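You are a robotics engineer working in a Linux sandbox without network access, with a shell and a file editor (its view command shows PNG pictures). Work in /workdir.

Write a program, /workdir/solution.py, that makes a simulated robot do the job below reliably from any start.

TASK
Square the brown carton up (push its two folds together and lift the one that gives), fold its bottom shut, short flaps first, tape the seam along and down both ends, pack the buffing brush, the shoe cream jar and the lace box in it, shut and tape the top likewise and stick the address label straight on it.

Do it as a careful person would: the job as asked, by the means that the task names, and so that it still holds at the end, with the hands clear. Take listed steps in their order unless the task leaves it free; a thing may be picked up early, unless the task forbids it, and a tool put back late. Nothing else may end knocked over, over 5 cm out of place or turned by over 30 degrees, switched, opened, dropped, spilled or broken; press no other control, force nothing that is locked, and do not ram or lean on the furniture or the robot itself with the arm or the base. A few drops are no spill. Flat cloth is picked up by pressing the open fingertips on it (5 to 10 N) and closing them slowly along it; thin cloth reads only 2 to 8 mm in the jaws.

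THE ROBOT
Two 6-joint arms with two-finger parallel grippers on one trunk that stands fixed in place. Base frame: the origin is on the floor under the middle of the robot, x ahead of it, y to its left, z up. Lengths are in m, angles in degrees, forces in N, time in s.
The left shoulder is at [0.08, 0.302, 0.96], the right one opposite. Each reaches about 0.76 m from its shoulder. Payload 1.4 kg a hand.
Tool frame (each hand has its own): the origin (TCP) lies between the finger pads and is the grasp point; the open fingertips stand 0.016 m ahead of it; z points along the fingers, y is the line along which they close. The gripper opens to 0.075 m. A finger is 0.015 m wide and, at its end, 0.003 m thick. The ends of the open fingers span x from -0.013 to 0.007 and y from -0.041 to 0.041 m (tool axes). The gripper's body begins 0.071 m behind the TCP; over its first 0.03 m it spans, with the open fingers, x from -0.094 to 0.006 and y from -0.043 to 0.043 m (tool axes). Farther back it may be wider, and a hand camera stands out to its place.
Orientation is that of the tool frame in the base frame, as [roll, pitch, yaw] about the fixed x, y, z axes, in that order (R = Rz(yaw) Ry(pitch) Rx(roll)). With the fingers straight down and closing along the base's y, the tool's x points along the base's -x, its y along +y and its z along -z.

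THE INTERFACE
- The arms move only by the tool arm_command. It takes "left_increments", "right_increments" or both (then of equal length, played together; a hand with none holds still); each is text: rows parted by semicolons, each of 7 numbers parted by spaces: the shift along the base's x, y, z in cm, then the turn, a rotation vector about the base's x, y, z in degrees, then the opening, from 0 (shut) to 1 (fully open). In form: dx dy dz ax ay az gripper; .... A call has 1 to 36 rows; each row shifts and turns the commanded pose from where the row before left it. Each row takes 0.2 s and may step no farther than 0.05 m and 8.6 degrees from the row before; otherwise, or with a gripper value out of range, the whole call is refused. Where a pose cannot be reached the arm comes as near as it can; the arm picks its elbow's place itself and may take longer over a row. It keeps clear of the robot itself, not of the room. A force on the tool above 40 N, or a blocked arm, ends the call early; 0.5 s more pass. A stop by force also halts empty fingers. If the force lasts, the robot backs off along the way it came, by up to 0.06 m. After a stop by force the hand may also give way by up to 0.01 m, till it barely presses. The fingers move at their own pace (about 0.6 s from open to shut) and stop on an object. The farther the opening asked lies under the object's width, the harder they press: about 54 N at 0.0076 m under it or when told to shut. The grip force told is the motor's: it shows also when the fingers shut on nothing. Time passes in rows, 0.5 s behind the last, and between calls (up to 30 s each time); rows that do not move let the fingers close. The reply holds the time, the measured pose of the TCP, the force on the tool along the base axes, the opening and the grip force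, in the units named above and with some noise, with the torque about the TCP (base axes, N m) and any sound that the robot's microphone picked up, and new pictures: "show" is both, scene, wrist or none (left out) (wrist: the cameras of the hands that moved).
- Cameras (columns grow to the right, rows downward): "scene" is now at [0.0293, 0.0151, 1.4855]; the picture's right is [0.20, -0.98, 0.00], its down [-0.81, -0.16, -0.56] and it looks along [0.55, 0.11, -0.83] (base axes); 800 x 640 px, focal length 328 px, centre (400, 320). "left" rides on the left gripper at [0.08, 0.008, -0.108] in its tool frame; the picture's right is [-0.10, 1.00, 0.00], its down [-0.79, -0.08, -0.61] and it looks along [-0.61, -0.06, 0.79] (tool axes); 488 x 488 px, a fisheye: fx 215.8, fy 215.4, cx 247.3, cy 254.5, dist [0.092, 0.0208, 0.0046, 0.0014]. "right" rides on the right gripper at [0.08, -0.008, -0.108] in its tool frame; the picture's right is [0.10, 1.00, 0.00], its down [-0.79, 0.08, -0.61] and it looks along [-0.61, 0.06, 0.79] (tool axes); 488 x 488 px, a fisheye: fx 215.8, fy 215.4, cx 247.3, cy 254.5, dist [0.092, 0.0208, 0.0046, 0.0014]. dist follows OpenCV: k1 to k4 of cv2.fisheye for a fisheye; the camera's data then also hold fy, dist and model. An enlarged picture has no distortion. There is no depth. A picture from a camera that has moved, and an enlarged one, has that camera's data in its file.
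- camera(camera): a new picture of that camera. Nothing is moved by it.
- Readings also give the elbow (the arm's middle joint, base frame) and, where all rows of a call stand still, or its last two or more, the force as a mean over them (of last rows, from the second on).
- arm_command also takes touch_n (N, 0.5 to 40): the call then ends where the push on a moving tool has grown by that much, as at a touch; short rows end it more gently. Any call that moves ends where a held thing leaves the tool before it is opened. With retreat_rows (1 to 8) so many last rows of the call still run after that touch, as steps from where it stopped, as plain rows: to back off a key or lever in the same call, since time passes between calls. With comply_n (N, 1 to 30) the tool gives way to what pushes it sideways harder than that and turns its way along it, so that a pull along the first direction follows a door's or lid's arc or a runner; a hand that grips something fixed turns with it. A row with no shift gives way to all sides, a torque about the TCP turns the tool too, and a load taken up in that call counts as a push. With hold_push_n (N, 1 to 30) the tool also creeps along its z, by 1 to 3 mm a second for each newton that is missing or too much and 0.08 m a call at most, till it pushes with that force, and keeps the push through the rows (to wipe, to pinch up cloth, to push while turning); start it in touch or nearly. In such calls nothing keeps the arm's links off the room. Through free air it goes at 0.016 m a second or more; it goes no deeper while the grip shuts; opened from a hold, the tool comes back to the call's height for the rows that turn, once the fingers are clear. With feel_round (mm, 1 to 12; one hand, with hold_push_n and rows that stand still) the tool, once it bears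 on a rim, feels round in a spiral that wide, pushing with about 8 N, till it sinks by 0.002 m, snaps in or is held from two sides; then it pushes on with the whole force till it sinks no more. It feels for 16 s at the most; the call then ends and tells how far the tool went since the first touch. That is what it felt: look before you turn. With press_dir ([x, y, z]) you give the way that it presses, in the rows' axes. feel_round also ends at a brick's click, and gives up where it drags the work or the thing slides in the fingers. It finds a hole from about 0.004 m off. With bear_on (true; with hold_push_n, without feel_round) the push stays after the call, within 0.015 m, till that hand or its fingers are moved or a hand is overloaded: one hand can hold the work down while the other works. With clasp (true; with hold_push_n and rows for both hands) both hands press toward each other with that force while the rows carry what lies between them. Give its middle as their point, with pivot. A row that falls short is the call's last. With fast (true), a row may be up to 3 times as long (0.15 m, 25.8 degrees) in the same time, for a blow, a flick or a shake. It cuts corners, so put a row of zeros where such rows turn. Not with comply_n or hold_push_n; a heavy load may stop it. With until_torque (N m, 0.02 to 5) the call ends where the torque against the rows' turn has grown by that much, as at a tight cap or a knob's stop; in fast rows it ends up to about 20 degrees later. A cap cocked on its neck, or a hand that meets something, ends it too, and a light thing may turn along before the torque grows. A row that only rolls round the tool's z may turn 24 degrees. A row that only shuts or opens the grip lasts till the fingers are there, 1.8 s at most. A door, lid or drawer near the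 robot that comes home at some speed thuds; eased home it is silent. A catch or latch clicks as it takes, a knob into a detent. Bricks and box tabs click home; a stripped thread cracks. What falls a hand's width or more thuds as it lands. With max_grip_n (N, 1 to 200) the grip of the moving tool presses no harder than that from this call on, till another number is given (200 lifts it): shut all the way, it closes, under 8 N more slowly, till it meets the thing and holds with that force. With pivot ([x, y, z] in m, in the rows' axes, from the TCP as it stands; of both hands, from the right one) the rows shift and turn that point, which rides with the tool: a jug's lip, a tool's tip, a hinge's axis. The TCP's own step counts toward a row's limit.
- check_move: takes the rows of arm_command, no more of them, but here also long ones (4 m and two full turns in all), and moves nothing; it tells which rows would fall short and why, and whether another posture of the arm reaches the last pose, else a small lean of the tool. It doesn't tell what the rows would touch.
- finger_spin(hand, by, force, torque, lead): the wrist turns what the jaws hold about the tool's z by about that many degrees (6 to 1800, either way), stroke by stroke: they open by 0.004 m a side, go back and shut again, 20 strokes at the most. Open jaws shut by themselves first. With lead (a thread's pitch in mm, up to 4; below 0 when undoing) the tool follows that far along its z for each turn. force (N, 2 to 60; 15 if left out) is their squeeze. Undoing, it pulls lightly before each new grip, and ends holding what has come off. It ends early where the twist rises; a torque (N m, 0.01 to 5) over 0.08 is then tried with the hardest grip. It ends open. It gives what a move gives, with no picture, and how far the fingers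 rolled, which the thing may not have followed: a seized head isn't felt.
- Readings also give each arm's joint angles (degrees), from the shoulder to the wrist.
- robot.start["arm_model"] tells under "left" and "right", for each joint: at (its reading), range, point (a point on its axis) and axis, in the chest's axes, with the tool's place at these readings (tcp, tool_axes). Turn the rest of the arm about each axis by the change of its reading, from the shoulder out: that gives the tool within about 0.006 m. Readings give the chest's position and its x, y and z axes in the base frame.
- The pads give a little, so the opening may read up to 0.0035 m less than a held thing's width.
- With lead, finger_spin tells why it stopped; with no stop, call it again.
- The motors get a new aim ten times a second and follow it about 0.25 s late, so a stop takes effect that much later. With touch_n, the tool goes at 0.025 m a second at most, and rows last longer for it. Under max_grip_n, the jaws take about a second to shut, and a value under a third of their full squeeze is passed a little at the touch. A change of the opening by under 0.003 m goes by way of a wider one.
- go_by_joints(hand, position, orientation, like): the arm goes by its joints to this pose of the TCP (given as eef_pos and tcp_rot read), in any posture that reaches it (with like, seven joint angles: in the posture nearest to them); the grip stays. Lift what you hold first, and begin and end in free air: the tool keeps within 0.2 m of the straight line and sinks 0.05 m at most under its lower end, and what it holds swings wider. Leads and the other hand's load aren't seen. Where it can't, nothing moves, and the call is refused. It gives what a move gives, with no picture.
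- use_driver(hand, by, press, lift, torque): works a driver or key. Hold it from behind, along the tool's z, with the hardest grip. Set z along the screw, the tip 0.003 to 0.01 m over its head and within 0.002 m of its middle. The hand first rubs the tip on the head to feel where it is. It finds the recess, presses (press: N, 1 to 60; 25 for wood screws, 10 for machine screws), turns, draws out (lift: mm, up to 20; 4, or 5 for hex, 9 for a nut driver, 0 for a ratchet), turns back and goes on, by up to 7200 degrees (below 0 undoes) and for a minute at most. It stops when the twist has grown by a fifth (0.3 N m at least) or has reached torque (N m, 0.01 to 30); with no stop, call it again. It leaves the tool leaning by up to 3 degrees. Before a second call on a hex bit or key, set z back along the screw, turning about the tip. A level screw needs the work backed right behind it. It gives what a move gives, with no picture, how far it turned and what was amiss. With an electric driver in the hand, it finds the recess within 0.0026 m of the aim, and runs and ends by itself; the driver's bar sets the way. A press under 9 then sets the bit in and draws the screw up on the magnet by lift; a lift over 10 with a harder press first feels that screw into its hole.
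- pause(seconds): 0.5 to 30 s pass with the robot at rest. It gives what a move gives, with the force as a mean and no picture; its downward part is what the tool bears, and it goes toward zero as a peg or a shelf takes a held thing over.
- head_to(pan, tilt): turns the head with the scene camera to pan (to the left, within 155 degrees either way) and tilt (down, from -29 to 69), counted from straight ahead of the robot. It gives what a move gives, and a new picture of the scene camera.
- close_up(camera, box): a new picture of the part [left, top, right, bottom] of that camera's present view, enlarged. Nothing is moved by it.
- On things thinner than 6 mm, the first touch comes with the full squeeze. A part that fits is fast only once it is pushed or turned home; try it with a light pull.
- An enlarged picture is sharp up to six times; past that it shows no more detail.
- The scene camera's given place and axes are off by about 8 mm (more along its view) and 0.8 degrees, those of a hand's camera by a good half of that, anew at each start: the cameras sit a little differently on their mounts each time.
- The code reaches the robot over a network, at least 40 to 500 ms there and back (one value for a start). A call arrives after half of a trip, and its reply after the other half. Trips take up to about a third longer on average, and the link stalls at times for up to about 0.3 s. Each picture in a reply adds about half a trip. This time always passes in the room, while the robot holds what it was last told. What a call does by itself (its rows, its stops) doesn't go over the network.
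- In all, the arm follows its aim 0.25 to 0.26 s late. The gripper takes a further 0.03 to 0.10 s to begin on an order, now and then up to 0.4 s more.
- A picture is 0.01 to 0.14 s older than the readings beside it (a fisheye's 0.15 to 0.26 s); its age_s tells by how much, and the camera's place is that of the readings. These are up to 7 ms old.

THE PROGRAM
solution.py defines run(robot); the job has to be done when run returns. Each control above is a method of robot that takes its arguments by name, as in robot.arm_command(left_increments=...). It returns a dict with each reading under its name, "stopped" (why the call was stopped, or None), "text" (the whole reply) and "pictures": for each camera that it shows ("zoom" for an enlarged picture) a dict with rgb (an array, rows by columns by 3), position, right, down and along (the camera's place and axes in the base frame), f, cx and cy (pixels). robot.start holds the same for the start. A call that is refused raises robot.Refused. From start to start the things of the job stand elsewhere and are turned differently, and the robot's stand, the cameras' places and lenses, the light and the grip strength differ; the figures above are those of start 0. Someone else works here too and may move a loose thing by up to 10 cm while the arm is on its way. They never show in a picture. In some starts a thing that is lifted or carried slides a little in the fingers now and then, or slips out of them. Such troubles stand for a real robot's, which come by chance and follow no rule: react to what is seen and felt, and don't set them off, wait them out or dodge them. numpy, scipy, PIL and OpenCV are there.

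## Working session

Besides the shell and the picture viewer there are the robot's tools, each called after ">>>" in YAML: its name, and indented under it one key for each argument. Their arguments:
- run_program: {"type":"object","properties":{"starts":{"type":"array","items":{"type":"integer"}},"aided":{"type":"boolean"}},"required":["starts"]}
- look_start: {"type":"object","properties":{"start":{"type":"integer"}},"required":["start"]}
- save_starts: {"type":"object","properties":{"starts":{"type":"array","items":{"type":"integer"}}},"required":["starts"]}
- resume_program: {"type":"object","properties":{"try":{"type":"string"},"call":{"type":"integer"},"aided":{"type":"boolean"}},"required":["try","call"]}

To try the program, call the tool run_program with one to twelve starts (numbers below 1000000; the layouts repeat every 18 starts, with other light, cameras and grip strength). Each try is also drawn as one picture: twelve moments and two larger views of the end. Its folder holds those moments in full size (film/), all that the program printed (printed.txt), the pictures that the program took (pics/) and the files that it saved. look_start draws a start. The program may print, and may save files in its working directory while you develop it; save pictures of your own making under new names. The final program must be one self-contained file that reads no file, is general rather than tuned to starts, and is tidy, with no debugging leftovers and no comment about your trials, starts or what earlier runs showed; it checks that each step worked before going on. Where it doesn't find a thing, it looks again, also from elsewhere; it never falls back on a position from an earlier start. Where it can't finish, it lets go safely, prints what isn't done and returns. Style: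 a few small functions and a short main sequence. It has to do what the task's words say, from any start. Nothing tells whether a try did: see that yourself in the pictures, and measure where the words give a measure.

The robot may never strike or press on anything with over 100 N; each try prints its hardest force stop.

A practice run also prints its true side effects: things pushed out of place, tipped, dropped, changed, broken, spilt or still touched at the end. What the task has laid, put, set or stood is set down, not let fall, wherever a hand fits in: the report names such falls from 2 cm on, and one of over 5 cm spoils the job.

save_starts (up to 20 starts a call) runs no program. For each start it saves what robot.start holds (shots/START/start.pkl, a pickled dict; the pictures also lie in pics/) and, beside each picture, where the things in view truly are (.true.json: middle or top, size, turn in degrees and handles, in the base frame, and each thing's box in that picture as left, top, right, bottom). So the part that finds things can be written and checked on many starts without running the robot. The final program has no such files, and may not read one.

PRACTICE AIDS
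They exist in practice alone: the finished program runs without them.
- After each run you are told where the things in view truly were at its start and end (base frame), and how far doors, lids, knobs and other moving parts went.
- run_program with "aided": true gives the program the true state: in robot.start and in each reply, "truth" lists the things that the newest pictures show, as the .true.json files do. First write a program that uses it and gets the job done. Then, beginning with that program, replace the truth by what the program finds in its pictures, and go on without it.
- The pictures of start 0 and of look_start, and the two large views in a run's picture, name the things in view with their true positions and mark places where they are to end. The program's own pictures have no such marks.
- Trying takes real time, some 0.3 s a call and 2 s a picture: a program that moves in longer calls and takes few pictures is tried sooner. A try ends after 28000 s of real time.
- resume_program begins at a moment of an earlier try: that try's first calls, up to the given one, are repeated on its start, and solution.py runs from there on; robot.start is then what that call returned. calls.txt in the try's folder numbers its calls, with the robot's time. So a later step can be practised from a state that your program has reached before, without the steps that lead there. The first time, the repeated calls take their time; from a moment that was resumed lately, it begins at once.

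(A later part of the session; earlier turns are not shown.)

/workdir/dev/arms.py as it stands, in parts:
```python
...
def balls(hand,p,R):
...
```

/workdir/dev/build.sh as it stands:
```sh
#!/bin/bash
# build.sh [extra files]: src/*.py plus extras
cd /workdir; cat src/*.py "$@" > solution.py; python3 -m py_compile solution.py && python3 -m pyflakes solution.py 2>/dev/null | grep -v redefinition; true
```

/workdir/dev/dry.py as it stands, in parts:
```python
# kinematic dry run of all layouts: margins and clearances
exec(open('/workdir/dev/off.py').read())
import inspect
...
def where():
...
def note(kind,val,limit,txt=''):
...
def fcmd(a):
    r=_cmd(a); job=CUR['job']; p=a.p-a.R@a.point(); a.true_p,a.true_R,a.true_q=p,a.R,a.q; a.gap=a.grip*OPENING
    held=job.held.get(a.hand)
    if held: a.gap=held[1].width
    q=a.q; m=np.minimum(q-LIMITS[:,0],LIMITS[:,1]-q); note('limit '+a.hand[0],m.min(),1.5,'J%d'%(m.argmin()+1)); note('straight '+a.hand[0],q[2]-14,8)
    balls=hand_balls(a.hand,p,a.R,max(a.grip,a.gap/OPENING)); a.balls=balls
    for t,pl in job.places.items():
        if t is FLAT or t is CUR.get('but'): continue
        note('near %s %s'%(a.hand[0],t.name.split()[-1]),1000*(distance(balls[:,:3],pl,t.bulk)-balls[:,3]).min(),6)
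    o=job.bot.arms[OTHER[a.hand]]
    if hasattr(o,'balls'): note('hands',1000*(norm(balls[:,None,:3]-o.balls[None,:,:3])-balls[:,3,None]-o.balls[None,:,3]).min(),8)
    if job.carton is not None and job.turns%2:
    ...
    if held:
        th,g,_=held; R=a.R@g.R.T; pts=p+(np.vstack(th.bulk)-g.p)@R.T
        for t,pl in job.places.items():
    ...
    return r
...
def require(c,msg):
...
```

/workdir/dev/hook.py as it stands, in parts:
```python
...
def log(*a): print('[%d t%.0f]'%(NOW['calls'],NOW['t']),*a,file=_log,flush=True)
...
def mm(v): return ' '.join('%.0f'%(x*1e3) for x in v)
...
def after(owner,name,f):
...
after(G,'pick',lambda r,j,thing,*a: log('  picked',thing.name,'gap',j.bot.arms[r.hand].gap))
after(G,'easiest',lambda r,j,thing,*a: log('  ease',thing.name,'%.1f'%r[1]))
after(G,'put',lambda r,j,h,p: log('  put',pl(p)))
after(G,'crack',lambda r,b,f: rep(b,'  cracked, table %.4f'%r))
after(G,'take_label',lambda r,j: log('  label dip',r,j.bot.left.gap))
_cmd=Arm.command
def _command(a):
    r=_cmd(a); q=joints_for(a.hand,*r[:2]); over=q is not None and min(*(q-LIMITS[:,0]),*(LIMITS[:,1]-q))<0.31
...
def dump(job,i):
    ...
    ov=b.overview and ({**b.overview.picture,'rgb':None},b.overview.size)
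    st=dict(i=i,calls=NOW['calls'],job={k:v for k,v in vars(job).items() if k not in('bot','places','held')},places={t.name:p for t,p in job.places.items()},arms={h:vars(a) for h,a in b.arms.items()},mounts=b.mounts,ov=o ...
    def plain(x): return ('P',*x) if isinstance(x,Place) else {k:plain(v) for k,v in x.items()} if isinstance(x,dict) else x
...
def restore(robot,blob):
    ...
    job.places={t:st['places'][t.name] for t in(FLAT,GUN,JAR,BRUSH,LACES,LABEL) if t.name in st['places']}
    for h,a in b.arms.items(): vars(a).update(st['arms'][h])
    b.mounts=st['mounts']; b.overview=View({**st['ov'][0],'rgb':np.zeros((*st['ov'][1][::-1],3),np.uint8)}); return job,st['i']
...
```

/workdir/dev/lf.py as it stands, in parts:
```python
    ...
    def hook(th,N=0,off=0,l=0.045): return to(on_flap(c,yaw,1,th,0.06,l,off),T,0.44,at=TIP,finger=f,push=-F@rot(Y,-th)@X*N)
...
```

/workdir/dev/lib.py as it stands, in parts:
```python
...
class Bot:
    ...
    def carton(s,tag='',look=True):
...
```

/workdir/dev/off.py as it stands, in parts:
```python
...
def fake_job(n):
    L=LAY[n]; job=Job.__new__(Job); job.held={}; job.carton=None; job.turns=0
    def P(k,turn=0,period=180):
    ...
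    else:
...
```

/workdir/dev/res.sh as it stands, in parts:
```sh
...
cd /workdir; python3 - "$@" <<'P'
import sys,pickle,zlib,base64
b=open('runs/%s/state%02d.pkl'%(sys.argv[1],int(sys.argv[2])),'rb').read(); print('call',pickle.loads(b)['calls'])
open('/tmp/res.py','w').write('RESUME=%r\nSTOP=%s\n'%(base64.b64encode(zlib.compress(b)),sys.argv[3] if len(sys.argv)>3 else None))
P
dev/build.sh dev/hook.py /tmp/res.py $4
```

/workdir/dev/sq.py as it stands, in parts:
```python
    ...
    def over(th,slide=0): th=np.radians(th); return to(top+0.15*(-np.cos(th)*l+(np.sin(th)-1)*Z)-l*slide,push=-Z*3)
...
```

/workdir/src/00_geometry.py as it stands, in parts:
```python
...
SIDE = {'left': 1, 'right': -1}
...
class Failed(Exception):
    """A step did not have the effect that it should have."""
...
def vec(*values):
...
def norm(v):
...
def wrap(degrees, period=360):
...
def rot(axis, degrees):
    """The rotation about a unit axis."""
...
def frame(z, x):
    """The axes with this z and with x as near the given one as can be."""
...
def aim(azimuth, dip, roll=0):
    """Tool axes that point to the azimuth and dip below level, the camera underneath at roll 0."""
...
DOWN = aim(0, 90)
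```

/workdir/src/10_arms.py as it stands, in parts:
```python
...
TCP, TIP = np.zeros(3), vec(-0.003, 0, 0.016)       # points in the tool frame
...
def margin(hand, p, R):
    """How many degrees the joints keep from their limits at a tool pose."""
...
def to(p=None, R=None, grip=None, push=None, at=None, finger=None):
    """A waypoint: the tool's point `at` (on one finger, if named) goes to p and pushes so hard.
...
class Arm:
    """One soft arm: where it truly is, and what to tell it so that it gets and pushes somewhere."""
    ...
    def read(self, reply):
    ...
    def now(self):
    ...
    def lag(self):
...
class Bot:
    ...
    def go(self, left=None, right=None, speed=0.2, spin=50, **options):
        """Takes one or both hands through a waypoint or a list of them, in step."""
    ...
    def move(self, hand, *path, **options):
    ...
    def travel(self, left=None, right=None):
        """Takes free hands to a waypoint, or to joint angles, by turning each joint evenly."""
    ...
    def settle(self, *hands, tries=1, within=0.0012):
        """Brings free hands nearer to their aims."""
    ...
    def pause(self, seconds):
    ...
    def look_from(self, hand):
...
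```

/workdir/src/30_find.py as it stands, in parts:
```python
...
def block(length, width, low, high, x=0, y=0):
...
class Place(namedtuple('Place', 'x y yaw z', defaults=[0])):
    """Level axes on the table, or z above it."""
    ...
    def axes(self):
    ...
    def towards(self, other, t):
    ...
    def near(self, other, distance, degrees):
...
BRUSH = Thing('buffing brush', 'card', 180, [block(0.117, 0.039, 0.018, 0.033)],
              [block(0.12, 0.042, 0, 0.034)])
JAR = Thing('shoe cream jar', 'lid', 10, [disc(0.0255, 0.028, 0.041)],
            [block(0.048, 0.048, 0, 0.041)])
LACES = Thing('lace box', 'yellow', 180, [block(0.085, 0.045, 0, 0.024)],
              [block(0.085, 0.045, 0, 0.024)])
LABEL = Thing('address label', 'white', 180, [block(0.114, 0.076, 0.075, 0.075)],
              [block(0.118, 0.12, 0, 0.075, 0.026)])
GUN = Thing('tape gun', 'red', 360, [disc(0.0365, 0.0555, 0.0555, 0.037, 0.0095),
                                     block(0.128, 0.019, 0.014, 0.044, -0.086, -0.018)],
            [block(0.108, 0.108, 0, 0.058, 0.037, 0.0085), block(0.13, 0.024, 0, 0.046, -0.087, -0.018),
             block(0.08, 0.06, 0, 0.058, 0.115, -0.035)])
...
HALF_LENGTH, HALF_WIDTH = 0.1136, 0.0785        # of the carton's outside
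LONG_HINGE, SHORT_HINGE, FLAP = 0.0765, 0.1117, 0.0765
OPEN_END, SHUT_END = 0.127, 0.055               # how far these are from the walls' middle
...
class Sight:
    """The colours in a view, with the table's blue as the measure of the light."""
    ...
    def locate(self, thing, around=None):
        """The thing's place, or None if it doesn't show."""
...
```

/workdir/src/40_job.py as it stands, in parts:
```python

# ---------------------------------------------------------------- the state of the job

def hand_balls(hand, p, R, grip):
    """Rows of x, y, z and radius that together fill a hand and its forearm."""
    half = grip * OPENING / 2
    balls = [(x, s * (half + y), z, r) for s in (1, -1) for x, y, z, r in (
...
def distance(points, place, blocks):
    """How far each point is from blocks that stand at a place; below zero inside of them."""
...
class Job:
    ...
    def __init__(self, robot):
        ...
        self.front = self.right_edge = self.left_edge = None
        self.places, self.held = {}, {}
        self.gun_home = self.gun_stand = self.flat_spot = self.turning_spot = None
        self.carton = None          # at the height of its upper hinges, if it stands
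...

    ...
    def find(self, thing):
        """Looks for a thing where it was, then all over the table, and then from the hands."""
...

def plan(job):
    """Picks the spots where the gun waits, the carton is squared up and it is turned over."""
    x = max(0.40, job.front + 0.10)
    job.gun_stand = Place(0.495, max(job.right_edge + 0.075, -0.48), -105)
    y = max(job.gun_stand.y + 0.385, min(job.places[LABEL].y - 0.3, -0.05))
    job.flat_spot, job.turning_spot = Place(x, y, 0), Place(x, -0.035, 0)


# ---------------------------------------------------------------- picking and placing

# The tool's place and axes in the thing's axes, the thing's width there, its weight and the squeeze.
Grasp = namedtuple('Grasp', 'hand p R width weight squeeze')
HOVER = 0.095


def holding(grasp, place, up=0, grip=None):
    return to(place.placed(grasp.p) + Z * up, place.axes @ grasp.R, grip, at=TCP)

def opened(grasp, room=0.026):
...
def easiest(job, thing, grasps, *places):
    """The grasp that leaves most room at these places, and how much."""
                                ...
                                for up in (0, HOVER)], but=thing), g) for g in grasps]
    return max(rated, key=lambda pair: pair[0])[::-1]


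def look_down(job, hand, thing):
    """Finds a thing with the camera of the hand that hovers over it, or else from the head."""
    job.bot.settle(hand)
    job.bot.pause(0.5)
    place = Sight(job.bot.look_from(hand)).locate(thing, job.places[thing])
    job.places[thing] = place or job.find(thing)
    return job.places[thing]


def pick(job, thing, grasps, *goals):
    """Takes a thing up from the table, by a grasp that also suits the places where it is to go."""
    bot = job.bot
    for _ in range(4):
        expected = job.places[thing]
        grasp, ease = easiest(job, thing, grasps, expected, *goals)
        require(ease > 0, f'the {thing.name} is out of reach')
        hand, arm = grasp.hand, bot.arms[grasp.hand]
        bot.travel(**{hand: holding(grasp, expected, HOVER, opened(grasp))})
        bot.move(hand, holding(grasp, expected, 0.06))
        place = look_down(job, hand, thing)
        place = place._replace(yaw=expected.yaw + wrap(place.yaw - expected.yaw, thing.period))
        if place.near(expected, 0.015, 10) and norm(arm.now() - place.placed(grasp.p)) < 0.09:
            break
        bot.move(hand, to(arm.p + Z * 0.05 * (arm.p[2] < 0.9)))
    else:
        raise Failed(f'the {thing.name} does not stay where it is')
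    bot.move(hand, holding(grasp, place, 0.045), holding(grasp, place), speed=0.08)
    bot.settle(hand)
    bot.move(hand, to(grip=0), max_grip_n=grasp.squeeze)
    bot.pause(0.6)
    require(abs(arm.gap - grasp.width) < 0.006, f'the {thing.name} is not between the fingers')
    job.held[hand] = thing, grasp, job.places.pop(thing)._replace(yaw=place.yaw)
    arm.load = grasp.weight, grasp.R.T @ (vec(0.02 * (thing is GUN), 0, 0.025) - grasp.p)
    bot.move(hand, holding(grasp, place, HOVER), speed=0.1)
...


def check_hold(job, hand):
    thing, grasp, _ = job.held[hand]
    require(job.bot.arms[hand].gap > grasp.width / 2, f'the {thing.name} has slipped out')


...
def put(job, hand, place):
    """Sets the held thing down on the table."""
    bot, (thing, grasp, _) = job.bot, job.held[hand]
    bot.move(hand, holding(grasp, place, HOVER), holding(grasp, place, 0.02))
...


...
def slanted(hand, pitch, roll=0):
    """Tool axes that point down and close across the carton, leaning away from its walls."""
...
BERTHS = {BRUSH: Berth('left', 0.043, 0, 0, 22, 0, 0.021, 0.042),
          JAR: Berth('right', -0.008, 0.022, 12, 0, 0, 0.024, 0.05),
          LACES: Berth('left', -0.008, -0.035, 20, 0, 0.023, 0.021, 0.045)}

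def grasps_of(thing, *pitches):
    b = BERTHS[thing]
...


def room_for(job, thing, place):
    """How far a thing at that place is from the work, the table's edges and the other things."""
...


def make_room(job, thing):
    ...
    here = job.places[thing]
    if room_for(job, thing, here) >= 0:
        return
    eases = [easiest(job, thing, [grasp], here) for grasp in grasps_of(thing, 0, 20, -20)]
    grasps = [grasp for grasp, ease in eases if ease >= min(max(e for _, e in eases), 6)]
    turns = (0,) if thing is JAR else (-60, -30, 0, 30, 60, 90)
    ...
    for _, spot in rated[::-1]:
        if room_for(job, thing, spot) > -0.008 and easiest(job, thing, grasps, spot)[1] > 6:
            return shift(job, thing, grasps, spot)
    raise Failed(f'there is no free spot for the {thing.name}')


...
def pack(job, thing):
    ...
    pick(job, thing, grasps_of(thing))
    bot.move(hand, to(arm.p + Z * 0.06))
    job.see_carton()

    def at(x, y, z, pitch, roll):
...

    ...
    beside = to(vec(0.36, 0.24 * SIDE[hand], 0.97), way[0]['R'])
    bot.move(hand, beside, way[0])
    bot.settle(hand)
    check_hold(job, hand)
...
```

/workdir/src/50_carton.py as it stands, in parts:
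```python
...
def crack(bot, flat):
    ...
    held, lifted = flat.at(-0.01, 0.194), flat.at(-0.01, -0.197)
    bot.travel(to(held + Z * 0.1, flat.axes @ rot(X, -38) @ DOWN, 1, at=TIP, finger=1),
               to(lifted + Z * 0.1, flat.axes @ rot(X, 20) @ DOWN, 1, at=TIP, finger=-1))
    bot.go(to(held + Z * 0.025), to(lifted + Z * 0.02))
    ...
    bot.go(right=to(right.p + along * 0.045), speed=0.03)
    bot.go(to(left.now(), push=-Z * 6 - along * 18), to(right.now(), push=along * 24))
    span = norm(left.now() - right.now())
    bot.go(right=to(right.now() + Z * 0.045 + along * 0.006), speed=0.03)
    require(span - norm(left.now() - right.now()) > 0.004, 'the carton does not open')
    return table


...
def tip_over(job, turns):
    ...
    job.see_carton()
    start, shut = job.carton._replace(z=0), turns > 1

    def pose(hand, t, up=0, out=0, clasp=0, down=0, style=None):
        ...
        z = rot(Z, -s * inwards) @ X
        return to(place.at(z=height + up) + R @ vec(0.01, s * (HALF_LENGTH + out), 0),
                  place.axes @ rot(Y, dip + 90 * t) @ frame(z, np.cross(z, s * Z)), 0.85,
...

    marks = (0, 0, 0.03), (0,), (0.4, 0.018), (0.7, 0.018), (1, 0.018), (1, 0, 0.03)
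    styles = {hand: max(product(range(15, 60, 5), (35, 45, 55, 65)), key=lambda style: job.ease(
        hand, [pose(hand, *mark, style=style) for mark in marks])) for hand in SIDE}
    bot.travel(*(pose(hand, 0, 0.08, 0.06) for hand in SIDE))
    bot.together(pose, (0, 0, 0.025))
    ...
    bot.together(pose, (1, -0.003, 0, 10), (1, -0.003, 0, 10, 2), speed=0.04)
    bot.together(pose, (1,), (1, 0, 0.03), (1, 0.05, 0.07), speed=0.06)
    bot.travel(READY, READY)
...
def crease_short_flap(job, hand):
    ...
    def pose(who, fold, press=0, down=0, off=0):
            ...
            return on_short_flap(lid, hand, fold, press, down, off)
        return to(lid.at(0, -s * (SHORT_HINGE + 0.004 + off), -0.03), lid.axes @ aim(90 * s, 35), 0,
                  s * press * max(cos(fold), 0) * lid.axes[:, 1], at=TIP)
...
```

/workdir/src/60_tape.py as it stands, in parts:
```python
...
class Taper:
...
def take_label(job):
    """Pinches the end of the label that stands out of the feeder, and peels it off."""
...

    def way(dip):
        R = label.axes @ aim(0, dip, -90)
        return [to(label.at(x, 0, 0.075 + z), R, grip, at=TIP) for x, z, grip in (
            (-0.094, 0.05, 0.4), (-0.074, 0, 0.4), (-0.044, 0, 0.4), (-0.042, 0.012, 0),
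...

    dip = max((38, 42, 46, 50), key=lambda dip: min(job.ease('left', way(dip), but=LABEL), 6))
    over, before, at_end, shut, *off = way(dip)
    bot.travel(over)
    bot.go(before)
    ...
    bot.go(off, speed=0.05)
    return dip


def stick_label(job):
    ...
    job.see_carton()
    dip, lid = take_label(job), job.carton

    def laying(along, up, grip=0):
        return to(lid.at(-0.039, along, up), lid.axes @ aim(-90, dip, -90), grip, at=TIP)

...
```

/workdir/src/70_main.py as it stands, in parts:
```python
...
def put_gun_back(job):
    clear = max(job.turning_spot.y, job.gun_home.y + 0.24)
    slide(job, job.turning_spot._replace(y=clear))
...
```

```bash
cd /workdir; python3 - <<'E'
s=open('src/40_job.py').read()
s=s.replace("self.places, self.held = {}, {}","self.places, self.homes, self.held = {}, {}, {}")
s=s.replace("self.gun_home = self.gun_stand = self.flat_spot","self.gun_stand = self.flat_spot")
s=s.replace("    job.held[hand] = thing, grasp, job.places.pop(thing)._replace(yaw=place.yaw)\n","    job.homes.setdefault(thing, job.places.pop(thing))\n    job.held[hand] = thing, grasp\n")
s=s.replace("thing, grasp, _ = job.held[hand]","thing, grasp = job.held[hand]").replace("bot, (thing, grasp, _) = job.bot","bot, (thing, grasp) = job.bot")
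s=s.replace('''    if room_for(job, thing, here) >= 0:
        return
''','''    if room_for(job, thing, here) >= 0 and easiest(job, thing, grasps_of(thing), here)[1] > 3:
        return
''')
s=s.replace('''        if room_for(job, thing, spot) > -0.008 and easiest(job, thing, grasps, spot)[1] > 6:
''','''        if room_for(job, thing, spot) > -0.008 and all(
                easiest(job, thing, some, spot)[1] > 6 for some in (grasps_of(thing), grasps)):
''')
old=s[s.index("def look_down("):s.index("    bot.move(hand, holding(grasp, place, 0.045)")]
new='''def look_down(job, hand, thing):
    """Where the camera of the hand that hovers over a thing sees it, if it does."""
    job.bot.settle(hand)
    job.bot.pause(0.5)
    return Sight(job.bot.look_from(hand)).locate(thing, job.places[thing])


def hover(job, thing, grasps, goals):
    """Brings an open hand over a thing that may be moved meanwhile. Gives the grasp and the place."""
    bot, confirmed = job.bot, False
    for _ in range(5):
        expected = job.places[thing]
        grasp, ease = easiest(job, thing, grasps, expected, *goals)
        require(ease > 0, f'the {thing.name} is out of reach')
        bot.travel(**{grasp.hand: holding(grasp, expected, HOVER, opened(grasp))})
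        bot.move(grasp.hand, holding(grasp, expected, 0.06))
        place = look_down(job, grasp.hand, thing) or (confirmed and expected)
        if place:
            place = place._replace(yaw=expected.yaw + wrap(place.yaw - expected.yaw, thing.period))
            job.places[thing] = place
            if place.near(expected, 0.015, 10):
                return grasp, place
        bot.move(grasp.hand, holding(grasp, expected, HOVER))
        confirmed = not place and norm(job.find(thing).at() - expected.at()) < 0.015
    raise Failed(f'the {thing.name} does not stay where it is')


def pick(job, thing, grasps, *goals):
    """Takes a thing up from the table, by a grasp that also suits the places where it is to go."""
    grasp, place = hover(job, thing, grasps, goals)
    bot, hand, arm = job.bot, grasp.hand, job.bot.arms[grasp.hand]
'''
s=s.replace(old,new)
open('src/40_job.py','w').write(s)
s=open('src/70_main.py').read()
s=s.replace("job.gun_home","job.homes[GUN]")
open('src/70_main.py','w').write(s)
s=open('dev/off.py').read()
s=s.replace("job.held={};","job.held={}; job.homes={};")
open('dev/off.py','w').write(s)
s=open('dev/dry.py').read()
s=s.replace("th,g,_=held","th,g=held")
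open('dev/dry.py','w').write(s)
s=open('dev/hook.py').read()
s=s.replace("after(G,'easiest',lambda r,j,thing,*a: log('  ease',thing.name,'%.1f'%r[1]))\n","")
s=s.replace("not in('bot','places','held')},places={t.name:p for t,p in job.places.items()},","not in('bot','places','held','homes')},places={t.name:p for t,p in job.places.items()},homes={t.name:p for t,p in job.homes.items()},")
s=s.replace("    for h,a in b.arms.items(): vars(a)","    job.homes={t:st['homes'][t.name] for t in(GUN,JAR,BRUSH,LACES) if t.name in st.get('homes',{})}\n    for h,a in b.arms.items(): vars(a)")
open('dev/hook.py','w').write(s)
E
timeout 570 python3 dev/dry.py 1:99 2>&1 | cut -c1-250
```

```text
0 flat 400 -50 jar>(415 -360 -3) gun>(495 -459 -105) 5s 
1 flat 400 -50 jar>(385 -450 4) gun>(495 -480 -105) brush>(370 405 -30) box>(430 465 -26) 7s 
2 flat 400 -50 gun>(495 -480 -105) brush>(415 390 57) 6s 
3 flat 406 -50 jar>(430 -360 -4) gun>(495 -480 -105) brush>(415 360 -14) 6s 
4 flat 400 -50 gun>(495 -480 -105) brush>(310 360 3) 6s 
5 flat 430 -50 jar>(400 -405 3) gun>(495 -480 -105) brush>(430 450 24) 6s 
6 flat 400 -77 jar>(370 -360 -2) gun>(495 -480 -105) brush>(430 390 94) 6s 
7 flat 400 -50 jar>(415 -390 -2) gun>(495 -480 -105) brush>(295 480 -11) 7s 
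8 flat 400 -50 jar>(415 -390 0) gun>(495 -480 -105) brush>(400 360 -14) 6s 
9 flat 400 -65 gun>(495 -480 -105) brush>(370 420 4) box>(490 390 67) 5s 
10 flat 400 -65 gun>(495 -480 -105) brush>(265 390 -94) 5s 
11 flat 400 -65 gun>(495 -480 -105) brush>(430 375 21) 6s 
12 flat 400 -50 jar>(385 -435 3) gun>(495 -480 -105) brush>(400 390 -110) 6s 
13 flat 400 -95 gun>(495 -480 -105) brush>(445 360 -8) box>(295 360 14) 7s 
14 flat 403 -63 jar>(370 -480 4) gun>(495 -480 -105) brush>(400 390 -33) box>(520 390 -78) 7s 
15 flat 400 -50 jar>(430 -360 -2) gun>(495 -480 -105) 5s 
16 flat 400 -86 gun>(495 -480 -105) brush>(490 390 -44) 6s 
17 flat 400 -50 jar>(415 -390 1) gun>(495 -480 -105) brush>(340 390 -86) box>(430 405 83) 8s 
('stand it bottom up', 'limit r', 'tip_over:131') 0:-4J4 1:-1J4 2:-1J4 3:-6J4 4:-1J4 5:-2J4 6:0J4 7:-1J4 8:-1J4 9:-1J4 10:-1J4 11:-1J4 12:-1J4 13:-1J4 14:-2J4 15:-5J4 16:0J4 17:-1J4
('stand it bottom up', 'limit r', 'tip_over:132') 0:-2J4 1:1J4 2:1J4 3:-3J4 4:0J4 5:0J4 7:0J4 8:1J4 9:1J4 10:0J4 11:0J4 12:0J4 13:0J4 14:0J4 15:-2J4 17:1J4
('square the carton up', 'near l label', 'swing:76<square_up') 1:-0 10:-34 11:-34 12:-21 13:-27 14:-9
('square the carton up', 'near l label', 'swing:77<square_up') 1:-0 10:-34 11:-34 12:-21 13:-26 14:-6
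('square the carton up', 'near l label', 'swing:80<square_up') 1:-4 10:-27 11:-27 12:-24 13:-24 14:-5
('pack the shoe cream jar', 'limit r', 'pack:309') 2:-60J6 13:-59J6 16:-59J6
('stand it bottom up', 'limit l', 'tip_over:131') 3:1J4 4:-1J4 7:0J4 10:0J4 11:0J4 12:0J4 13:0J4
('tape the bottom', 'near r jar', 'pick:185<tape') 3:5 15:4
('tape the bottom', 'near r jar', 'release:206<put') 3:4 15:3
('pack the lace box', 'limit l', 'pack:297') 3:-4J4
('stand it bottom up', 'limit l', 'tip_over:132') 4:0J4
('pack the buffing brush', 'limit l', 'pack:309') 6:-58J6 17:-56J6
('fold the top shut', 'near l label', 'crease_short_flap:200<fold_flaps') 7:-7
('fold the top shut', 'near l label', 'crease_short_flap:205<fold_flaps') 7:-7
('square the carton up', 'near l label', 'crack:49<square_up') 10:-16 11:-16 13:-16 14:-2
('square the carton up', 'near l label', 'crack:51<square_up') 10:-26 11:-26 13:-19 14:-8
('square the carton up', 'near l label', 'crack:53<square_up') 10:-26 11:-26 13:-19 14:-8
('square the carton up', 'near l label', 'crack:56<square_up') 10:-26 11:-26 13:-19 14:-8
('square the carton up', 'near l label', 'swing:75<square_up') 10:-26 11:-26 13:-19 14:-8
('lay it on its side', 'near l label', 'tip_over:127') 10:6 11:6
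('lay it on its side', 'near l label', 'tip_over:131') 10:6 11:6
('stand it upright', 'near l label', 'tip_over:127') 10:-8 11:-8 13:-3
('stand it upright', 'near l label', 'tip_over:130') 10:-7 11:-7 13:-3
('stand it upright', 'near l label', 'tip_over:131') 10:-7 11:-7 12:-3 13:-3
('make room', 'near l label', 'pick:185<shift') 12:-3
('stand it upright', 'limit l', 'tip_over:131') 12:1J4
('stick the label on', 'limit l', 'take_label:129<stick_label') 17:-9J6
('stick the label on', 'limit l', 'take_label:130<stick_label') 17:-7J6
('stick the label on', 'limit l', 'take_label:132<stick_label') 17:-5J6
('stick the label on', 'limit l', 'take_label:134<stick_label') 17:-2J6
('stick the label on', 'limit l', 'take_label:136<stick_label') 17:-7J6
('stick the label on', 'limit l', 'stick_label:157') 17:0J6
```

```bash
cd /workdir; python3 - <<'E'
s=open('src/30_find.py').read()
s=s.replace("[block(0.118, 0.12, 0, 0.075, 0.026)])","[block(0.118, 0.12, 0, 0.075, 0.026), block(0.114, 0.076, 0.07, 0.075)])")
open('src/30_find.py','w').write(s)
E
cat > dev/t1.py <<'E'
exec(open('dev/off.py').read())
for n in range(18):
    j=fake_job(n); l=j.places[LABEL]; print(n,'front %.3f label %.3f %.3f %.0f'%(j.front,l.x,l.y,l.yaw),'right %.3f'%j.right_edge)
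# tip-over ease as function of spot
def tip_ease(job,start,goal,turns):
    shut=turns>1
    def pose(hand,t,up=0,out=0,style=None):
        s,place=SIDE[hand],start.towards(goal,t); dip,inwards=style
        R=place.axes@rot(Y,90*(turns-1+t))
        height=abs(R[2,2])*HALF_WIDTH+max(R[2,0]*(SHUT_END if shut else OPEN_END),-R[2,0]*OPEN_END); z=rot(Z,-s*inwards)@X
        return to(place.at(z=height+up)+R@vec(0.01,s*(HALF_LENGTH+out),0),place.axes@rot(Y,dip+90*t)@frame(z,np.cross(z,s*Z)),0.85,at=TIP)
    marks=(0,0,0.03),(0,),(0.4,0.018),(0.7,0.018),(1,0.018),(1,0,0.03)
    return {h:max((min(margin(h,w['p']-w['R']@TIP,w['R']) for w in [pose(h,*m,style=st) for m in marks]),st) for st in product(range(10,65,5),(25,35,45,55,65))) for h in SIDE}
j=fake_job(10)
for turns in (1,2,3):
  for x0,x1 in ((0.36,0.36),(0.36,0.40),(0.40,0.40),(0.44,0.40),(0.44,0.44),(0.40,0.36)):
    print(turns,x0,x1,[' '.join('%s%.0f(%d,%d)'%(h[0],v[0],*v[1]) for h,v in tip_ease(j,Place(x0,y,0),Place(x1,y,0),turns).items()) for y in(0,-0.04,-0.08)])
E
python3 dev/t1.py
```

```text
0 front 0.300 label 0.590 0.418 14 right -0.534
1 front 0.228 label 0.502 0.290 15 right -0.605
2 front 0.261 label 0.532 0.335 0 right -0.569
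3 front 0.306 label 0.567 0.340 -7 right -0.596
4 front 0.205 label 0.482 0.335 0 right -0.597
5 front 0.330 label 0.630 0.270 0 right -0.634
6 front 0.300 label 0.658 0.223 14 right -0.696
7 front 0.190 label 0.428 0.342 -1 right -0.597
8 front 0.290 label 0.582 0.335 0 right -0.577
9 front 0.259 label 0.532 0.235 0 right -0.604
10 front 0.191 label 0.482 0.235 0 right -0.615
11 front 0.190 label 0.482 0.235 0 right -0.556
12 front 0.190 label 0.482 0.285 0 right -0.600
13 front 0.201 label 0.496 0.193 -4 right -0.596
14 front 0.303 label 0.517 0.237 -8 right -0.699
15 front 0.300 label 0.639 0.336 -22 right -0.590
16 front 0.229 label 0.574 0.214 13 right -0.689
17 front 0.235 label 0.540 0.296 31 right -0.659
1 0.36 0.36 ['l18(35,65) r18(35,65)', 'l11(45,55) r15(30,55)', 'l2(45,45) r12(25,55)']
1 0.36 0.4 ['l14(35,65) r14(35,65)', 'l12(40,55) r12(25,65)', 'l3(40,45) r10(20,55)']
1 0.4 0.4 ['l19(30,65) r19(30,65)', 'l13(35,55) r14(25,55)', 'l4(40,45) r12(20,55)']
1 0.44 0.4 ['l19(25,65) r19(25,65)', 'l13(35,55) r14(25,55)', 'l5(40,45) r12(20,45)']
1 0.44 0.44 ['l18(25,65) r18(25,65)', 'l14(30,55) r13(20,55)', 'l6(35,45) r11(15,55)']
1 0.4 0.36 ['l19(35,65) r19(35,65)', 'l12(45,55) r15(30,55)', 'l3(50,45) r16(20,55)']
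2 0.36 0.36 ['l19(40,55) r19(40,55)', 'l11(45,55) r18(35,55)', 'l1(45,45) r15(30,55)']
2 0.36 0.4 ['l19(35,65) r19(35,65)', 'l12(35,55) r16(30,55)', 'l3(40,45) r14(25,55)']
2 0.4 0.4 ['l22(30,55) r22(30,55)', 'l13(45,55) r21(25,55)', 'l4(45,45) r16(20,55)']
2 0.44 0.4 ['l24(30,55) r24(30,55)', 'l13(45,55) r22(25,55)', 'l5(50,45) r19(20,45)']
2 0.44 0.44 ['l21(25,55) r21(25,55)', 'l14(35,55) r19(20,55)', 'l6(40,45) r17(15,55)']
2 0.4 0.36 ['l24(35,55) r24(35,55)', 'l12(50,55) r22(30,55)', 'l2(50,45) r20(25,45)']
3 0.36 0.36 ['l19(40,65) r19(40,65)', 'l11(40,55) r18(35,55)', 'l1(40,45) r16(30,55)']
3 0.36 0.4 ['l15(40,65) r15(40,65)', 'l11(45,55) r12(30,65)', 'l3(35,45) r14(25,55)']
3 0.4 0.4 ['l19(35,65) r19(35,65)', 'l13(40,55) r16(30,55)', 'l4(40,45) r14(25,55)']
3 0.44 0.4 ['l20(35,65) r20(35,65)', 'l13(40,55) r18(25,55)', 'l5(45,45) r17(20,55)']
3 0.44 0.44 ['l18(30,65) r18(30,65)', 'l14(35,55) r15(25,55)', 'l6(40,45) r13(20,55)']
3 0.4 0.36 ['l20(40,55) r20(40,55)', 'l12(45,55) r20(30,55)', 'l2(45,45) r17(25,55)']
```

```bash
cd /workdir; python3 - <<'E'
s=open('src/40_job.py').read()
s=s.replace("x = max(0.40, job.front + 0.10)","x = max(0.36, job.front + 0.10)")
s=s.replace("    bot.move(hand, beside, way[0])\n","    bot.travel(**{hand: beside})\n    bot.move(hand, way[0])\n")
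open('src/40_job.py','w').write(s)
s=open('src/50_carton.py').read()
s=s.replace("marks = (0, 0, 0.03), (0,), (0.4, 0.018), (0.7, 0.018), (1, 0.018), (1, 0, 0.03)","marks = (0, 0.04, 0.05), (0,), (0.4, 0.018), (0.7, 0.018), (1, 0.018), (1, 0.04, 0.05)")
s=s.replace("pose(hand, 0, 0.08, 0.06)","pose(hand, 0, 0.04, 0.05)").replace("(1, 0, 0.03), (1, 0.05, 0.07), speed","(1, 0, 0.03), (1, 0.04, 0.05), speed")
s=s.replace("lid.axes @ aim(90 * s, 35), 0,","lid.axes @ aim(90 * s, 48), 0,")
open('src/50_carton.py','w').write(s)
s=open('src/60_tape.py').read()
s=s.replace('''    def way(dip):
        R = label.axes @ aim(0, dip, -90)
''','''    def way(slant):
        R = label.axes @ aim(*slant, -90)
''')
s=s.replace('''    dip = max((38, 42, 46, 50), key=lambda dip: min(job.ease('left', way(dip), but=LABEL), 6))
    over, before, at_end, shut, *off = way(dip)
''','''    slant = max(product((0, -10, 10, -20), (38, 42, 46, 50)),
                key=lambda slant: min(job.ease('left', way(slant), but=LABEL), 6))
    over, before, at_end, shut, *off = way(slant)
''')
s=s.replace("    return dip\n","    return slant\n").replace("dip, lid = take_label(job), job.carton","(turn, dip), lid = take_label(job), job.carton").replace("aim(-90, dip, -90), grip","aim(turn - 90, dip, -90), grip")
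open('src/60_tape.py','w').write(s)
E
timeout 570 python3 dev/dry.py 1:99 2>&1 | cut -c1-250 | grep -v "^[0-9]* flat.*s $"; grep -n "" src/50_carton.py | sed -n '49p;76p;77p;80p;127p;130,133p'
```

```text
('tape the bottom', 'near r jar', 'pick:185<tape') 3:5 15:4
('tape the bottom', 'near r jar', 'release:206<put') 3:4 15:3
('pack the lace box', 'limit l', 'pack:297') 3:-4J4
('stand it upright', 'near l label', 'tip_over:131') 4:1 10:-1 11:-1 12:1 13:-6 14:-3
('stand it bottom up', 'near l label', 'tip_over:121') 7:2
('square the carton up', 'near l label', 'crack:49<square_up') 10:-4 11:-4 13:1 14:-2
('square the carton up', 'near l label', 'crack:51<square_up') 10:-3 11:-3 13:-5 14:-8
('square the carton up', 'near l label', 'crack:53<square_up') 10:-3 11:-3 13:-5 14:-8
('square the carton up', 'near l label', 'crack:56<square_up') 10:-3 11:-3 13:-5 14:-8
('square the carton up', 'near l label', 'swing:75<square_up') 10:-3 11:-3 13:-5 14:-8
('square the carton up', 'near l label', 'swing:76<square_up') 10:-17 11:-17 12:5 13:-7 14:-14
('square the carton up', 'near l label', 'swing:77<square_up') 10:-5 11:-5 12:5 13:-1 14:-6
('square the carton up', 'near l label', 'swing:80<square_up') 10:-15 11:-15 12:-13 13:-5 14:-16
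('stand it upright', 'near l label', 'tip_over:130') 10:1 11:1 12:1 14:0
('make room', 'near l label', 'hover:169<pick') 12:-7
('make room', 'near l label', 'pick:185<shift') 12:-11
('make room', 'near l label', 'pick:187<shift') 12:4
('make room', 'near l label', 'pick:193<shift') 12:-2
49:    bot.go(to(held + Z * 0.025), to(lifted + Z * 0.02))
76:    bot.go(to(grip=0))
77:    bot.go(to(push=-Z * 6 - along * 4),
80:    bot.go(to(left.now() + along * 0.03 + Z * 0.04, push=FREE), speed=0.08)
127:    bot.together(pose, *((t, 0.018, 0, 10) for t in np.linspace(0, 1, 10)), speed=0.1, spin=30)
130:    bot.together(pose, (1, -0.003, 0, 10), (1, -0.003, 0, 10, 2), speed=0.04)
131:    bot.together(pose, (1,), (1, 0, 0.03), (1, 0.04, 0.05), speed=0.06)
132:    bot.travel(READY, READY)
133:    job.see_carton()
```

```bash
cd /workdir; python3 - <<'E'
s=open('src/40_job.py').read()
s=s.replace("Place(x, y, 0), Place(x, -0.035, 0)","Place(x, y, 12), Place(x, -0.045, 0)")
open('src/40_job.py','w').write(s)
s=open('src/50_carton.py').read()
s=s.replace("(1, 0.018), (1, 0.04, 0.05)","(1, 0.018), (1, 0, 0.015)")
s=s.replace("(1,), (1, 0, 0.03), (1, 0.04, 0.05), speed","(1,), (1, 0.005, 0.015), (1, 0.06, 0.04), speed")
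s=s.replace("R @ vec(0.01, s * (HALF_LENGTH + out), 0)","R @ vec(middle, s * (HALF_LENGTH + out), 0)")
s=s.replace("    start, shut = job.carton._replace(z=0), turns > 1\n","    start, shut, middle = job.carton._replace(z=0), turns > 1, 0.01 * (turns < 3)\n")
open('src/50_carton.py','w').write(s)
s=open('dev/dry.py').read()
s=s.replace("note('near %s %s'%(a.hand[0],t.name.split()[-1]),1000*(distance(balls[:,:3],pl,t.bulk)-balls[:,3]).min(),6)","d=distance(balls[:,:3],pl,t.bulk)-balls[:,3]; note('near %s %s'%(a.hand[0],t.name.split()[-1]),1000*d.min(),6,'b%d'%d.argmin())")
open('dev/dry.py','w').write(s)
E
timeout 570 python3 dev/dry.py 1:99 2>&1 | cut -c1-250 | grep -v "^[0-9]* flat.*s $"
```

```text
('stand it bottom up', 'limit l', 'tip_over:131') 0:-4J4 1:-1J4 2:-2J4 3:-5J4 4:-1J4 5:-3J4 6:-4J4 7:-1J4 8:-1J4 9:-8J4 10:-8J4 11:-8J4 12:-1J4 13:-2J4 14:-5J4 15:-3J4 16:-2J4 17:-1J4
('stand it bottom up', 'limit l', 'tip_over:132') 0:-2J4 1:0J4 2:0J4 3:-3J4 4:0J4 5:-1J4 6:-2J4 7:0J4 8:0J4 9:-5J4 10:-5J4 11:-5J4 12:0J4 13:-0J4 14:-2J4 15:-1J4 16:-0J4 17:0J4
('stand it bottom up', 'limit r', 'tip_over:131') 3:1J4
('tape the bottom', 'near r jar', 'pick:185<tape') 3:5b1 15:4b1
('tape the bottom', 'near r jar', 'release:206<put') 3:4b1 15:3b1
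('pack the lace box', 'limit l', 'pack:297') 3:-4J4
('square the carton up', 'limit r', 'swing:88<square_up') 5:-3J4 15:1J4
('square the carton up', 'limit r', 'square_up:94') 5:0J4
('stand it bottom up', 'limit l', 'tip_over:127') 9:1J6 10:1J6 11:1J6 13:-3J6 16:-2J6
('stand it upright', 'near l label', 'tip_over:131') 10:5b10 11:5b10 14:-3b6
('make room', 'near l label', 'hover:169<pick') 12:-7b4
('make room', 'near l label', 'pick:185<shift') 12:-11b5
('make room', 'near l label', 'pick:187<shift') 12:4b7
('make room', 'near l label', 'pick:193<shift') 12:-2b5
('stand it bottom up', 'limit l', 'tip_over:121') 13:1J3 16:0J3
('stand it bottom up', 'limit l', 'tip_over:124') 13:0J6 16:1J6
('stand it upright', 'near l label', 'tip_over:127') 14:6b8
('stand it upright', 'near l label', 'tip_over:130') 14:6b8
('stand it bottom up', 'limit l', 'tip_over:122') 16:1J3
```

```bash
cd /workdir; python3 - <<'E'
s=open('src/40_job.py').read()
old=s[s.index("def plan(job):"):s.index("# ---------------------------------------------------------------- picking and placing")]
new='''def plan(job):
    """Picks the spots where the gun waits, the carton is squared up and it is turned over."""
    x = max(0.36, job.front + 0.10)
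    job.gun_stand = Place(0.495, max(job.right_edge + 0.075, -0.48), -105)
    job.turning_spot = Place(x, -0.045, 0)

    def clearance(flat):
        p = flat.at(-0.01, 0.21, 0.002) - flat.axes @ HOLDING_FOLD @ TIP
        balls = hand_balls('left', p, flat.axes @ HOLDING_FOLD, 0)
        return (distance(balls[:, :3], job.places[LABEL], LABEL.bulk) - balls[:, 3]).min()

    spots = [Place(x, max(y, job.gun_stand.y + 0.385), yaw)
             for yaw in (0, 4, 8, 12) for y in (-0.05, -0.065, -0.08, -0.095)]
    job.flat_spot = max(spots, key=lambda spot: min(clearance(spot), 0.012))


'''
s=s.replace(old,new)
s=s.replace("    bot.move(hand, to(arm.p + Z * 0.06))\n","")
old=s[s.index("def grasps_of(thing"):s.index("def room_for(")]
new='''def grasps_of(thing, *styles):
    """The grasps for packing a thing, or those with these leans and places along it."""
    b = BERTHS[thing]
    turns = range(0, 360, 20) if thing is JAR else (90, 270)
    return [Grasp(b.hand, rot(Z, turn) @ vec(0, along * (thing is not JAR), b.height),
                  rot(Z, turn) @ slanted(b.hand, pitch), b.width, 0.7, 20)
            for pitch, along in styles or [(b.pitch, b.along)] for turn in turns]


'''
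s=s.replace(old,new)
s=s.replace("    eases = [easiest(job, thing, [grasp], here) for grasp in grasps_of(thing, 0, 20, -20)]\n","    styles = product((0, 20, -20), (0, 0.03, -0.03))\n    eases = [easiest(job, thing, [grasp], here) for grasp in grasps_of(thing, *styles)]\n")
s=s.replace("    return max(rated, key=lambda pair: pair[0])[::-1]","    return max(rated, key=lambda pair: min(pair[0], 12))[::-1]")
s=s.replace("# ---------------------------------------------------------------- the state of the job\n","# ---------------------------------------------------------------- the state of the job\n\nHOLDING_FOLD, LIFTING_FOLD = rot(X, -38) @ DOWN, rot(X, 20) @ DOWN      # in the flat carton's axes\n\n")
open('src/40_job.py','w').write(s)
s=open('src/50_carton.py').read()
s=s.replace("flat.axes @ rot(X, -38) @ DOWN","flat.axes @ HOLDING_FOLD").replace("flat.axes @ rot(X, 20) @ DOWN","flat.axes @ LIFTING_FOLD")
s=s.replace("    marks = (0, 0.04, 0.05), (0,), (0.4, 0.018), (0.7, 0.018), (1, 0.018), (1, 0, 0.015)\n","    away = (1, 0.06, 0.025) if turns == 3 else (1, 0.03, 0.05)\n    marks = (0, 0.04, 0.05), (0,), (0.4, 0.018), (0.7, 0.018), (1, 0.018), (1, 0, 0.015), away\n")
s=s.replace("(1, 0.005, 0.015), (1, 0.06, 0.04), speed","(1, 0.005, 0.015), away, speed")
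open('src/50_carton.py','w').write(s)
s=open('dev/dry.py').read()
s=s.replace("    if held:\n","""    if job.carton is not None and where().startswith(('tip_over','slide','pack','tape','stick','square','pick','hover','take_label')) and any(f.function=='travel' for f in inspect.stack(0)):
        c=job.carton._replace(z=0); up=job.turns%2; top=(job.carton.z+FLAP*(job.folds[0]<80)) if up else 2*HALF_WIDTH
        note('travel '+a.hand[0],1000*(distance(balls[:,:3],c,[block(2*HALF_WIDTH if up else 0.254,2*HALF_LENGTH,0,top)])-balls[:,3]).min(),10)
    if held:
""")
open('dev/dry.py','w').write(s)
E
timeout 570 python3 dev/dry.py 1:99 2>&1 | cut -c1-250
```

```text
0 flat 400 -50 jar>(415 -360 -3) gun>(495 -459 -105) brush>(430 360 2) 8s 
1 flat 360 -65 jar>(385 -450 4) gun>(495 -480 -105) brush>(370 405 -30) box>(430 465 -26) 9s 
2 flat 361 -50 gun>(495 -480 -105) brush>(430 420 87) 7s 
3 flat 406 -50 jar>(430 -360 -4) gun>(495 -480 -105) brush>(400 390 -74) 7s 
4 flat 360 -50 gun>(495 -480 -105) brush>(310 360 3) 7s 
5 flat 430 -50 jar>(400 -405 3) gun>(495 -480 -105) brush>(430 450 24) 7s 
6 flat 400 -50 jar>(370 -360 -2) gun>(495 -480 -105) brush>(430 390 94) 7s 
7 flat 360 -50 jar>(415 -390 -2) gun>(495 -480 -105) brush>(295 480 -11) 7s 
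8 flat 390 -50 jar>(415 -390 0) gun>(495 -480 -105) brush>(400 360 -14) 7s 
9 flat 360 -50 gun>(495 -480 -105) brush>(370 420 4) box>(490 390 67) 7s 
10 flat 360 -50 gun>(495 -480 -105) brush>(265 390 -94) 6s 
11 flat 360 -50 gun>(495 -480 -105) brush>(430 375 21) 6s 
12 flat 360 -95 jar>(385 -435 3) gun>(495 -480 -105) brush>(325 450 -20) 7s 
13 flat 360 -50 gun>(495 -480 -105) brush>(445 360 -8) box>(295 360 14) 8s 
14 flat 403 -50 jar>(370 -480 4) gun>(495 -480 -105) brush>(400 390 -33) box>(520 390 -78) 8s 
15 flat 400 -50 jar>(430 -360 -2) gun>(495 -480 -105) 6s 
16 flat 360 -50 gun>(495 -480 -105) brush>(310 390 -104) 6s 
17 flat 360 -50 jar>(415 -390 1) gun>(495 -480 -105) brush>(340 390 -86) box>(430 405 83) 9s 
('tape the bottom', 'near r jar', 'pick:196<tape') 3:5b1 15:4b1
('tape the bottom', 'near r jar', 'release:217<put') 3:4b1 15:3b1
('stand it bottom up', 'near l label', 'tip_over:122') 7:2b2
('stand it upright', 'near l label', 'tip_over:132') 10:5b10 11:5b10 14:3b8
('make room', 'near l label', 'pick:196<shift') 12:3b3
('square the carton up', 'flat-label', 'drag_flat:20<square_up') 13:-6
('square the carton up', 'near l label', 'crack:51<square_up') 14:5b9
('square the carton up', 'near l label', 'crack:53<square_up') 14:5b9
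('square the carton up', 'near l label', 'crack:56<square_up') 14:5b9
('square the carton up', 'near l label', 'swing:75<square_up') 14:5b9
('square the carton up', 'near l label', 'swing:76<square_up') 14:5b9
('stand it upright', 'near l label', 'tip_over:128') 14:6b8
('stand it upright', 'near l label', 'tip_over:131') 14:6b8
```

```bash
cd /workdir; python3 - <<'E'
s=open('src/50_carton.py').read()
s=s.replace('''    bot.go(to(left.now(), push=-Z * 6 - along * 18), to(right.now(), push=along * 24))
    span = norm(left.now() - right.now())
''','''    require(norm(left.now() - right.now()) > 0.35, 'the fingers do not catch the folds')
    bot.go(to(left.now(), push=-Z * 6 - along * 18), to(right.now(), push=along * 24))
    span = norm(left.now() - right.now())
''')
s=s.replace("require(span - norm(left.now() - right.now()) > 0.004, 'the carton does not open')","require(0.34 < norm(left.now() - right.now()) < span - 0.004, 'the carton does not open')")
open('src/50_carton.py','w').write(s)
s=open('dev/hook.py').read()
s=s.replace("_cmd=Arm.command\n","""import sys
def _caller():
    f=sys._getframe(2)
    while f.f_code.co_name in('go','move','together','travel','settle','new','send','_sent'): f=f.f_back
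    return '%s:%d'%(f.f_code.co_name,f.f_lineno)
def _sent(r,b,rows,**k): log('      .',_caller(),' | '.join('%s %s lag %s g%.0f'%(h[0],mm(b.arms[h].now()),mm(b.arms[h].lag()),b.arms[h].gap*1e3) for h in rows))
after(Bot,'send',_sent)
_cmd=Arm.command
""")
open('dev/hook.py','w').write(s)
E
dev/build.sh dev/hook.py
```

```text
(no output)
```

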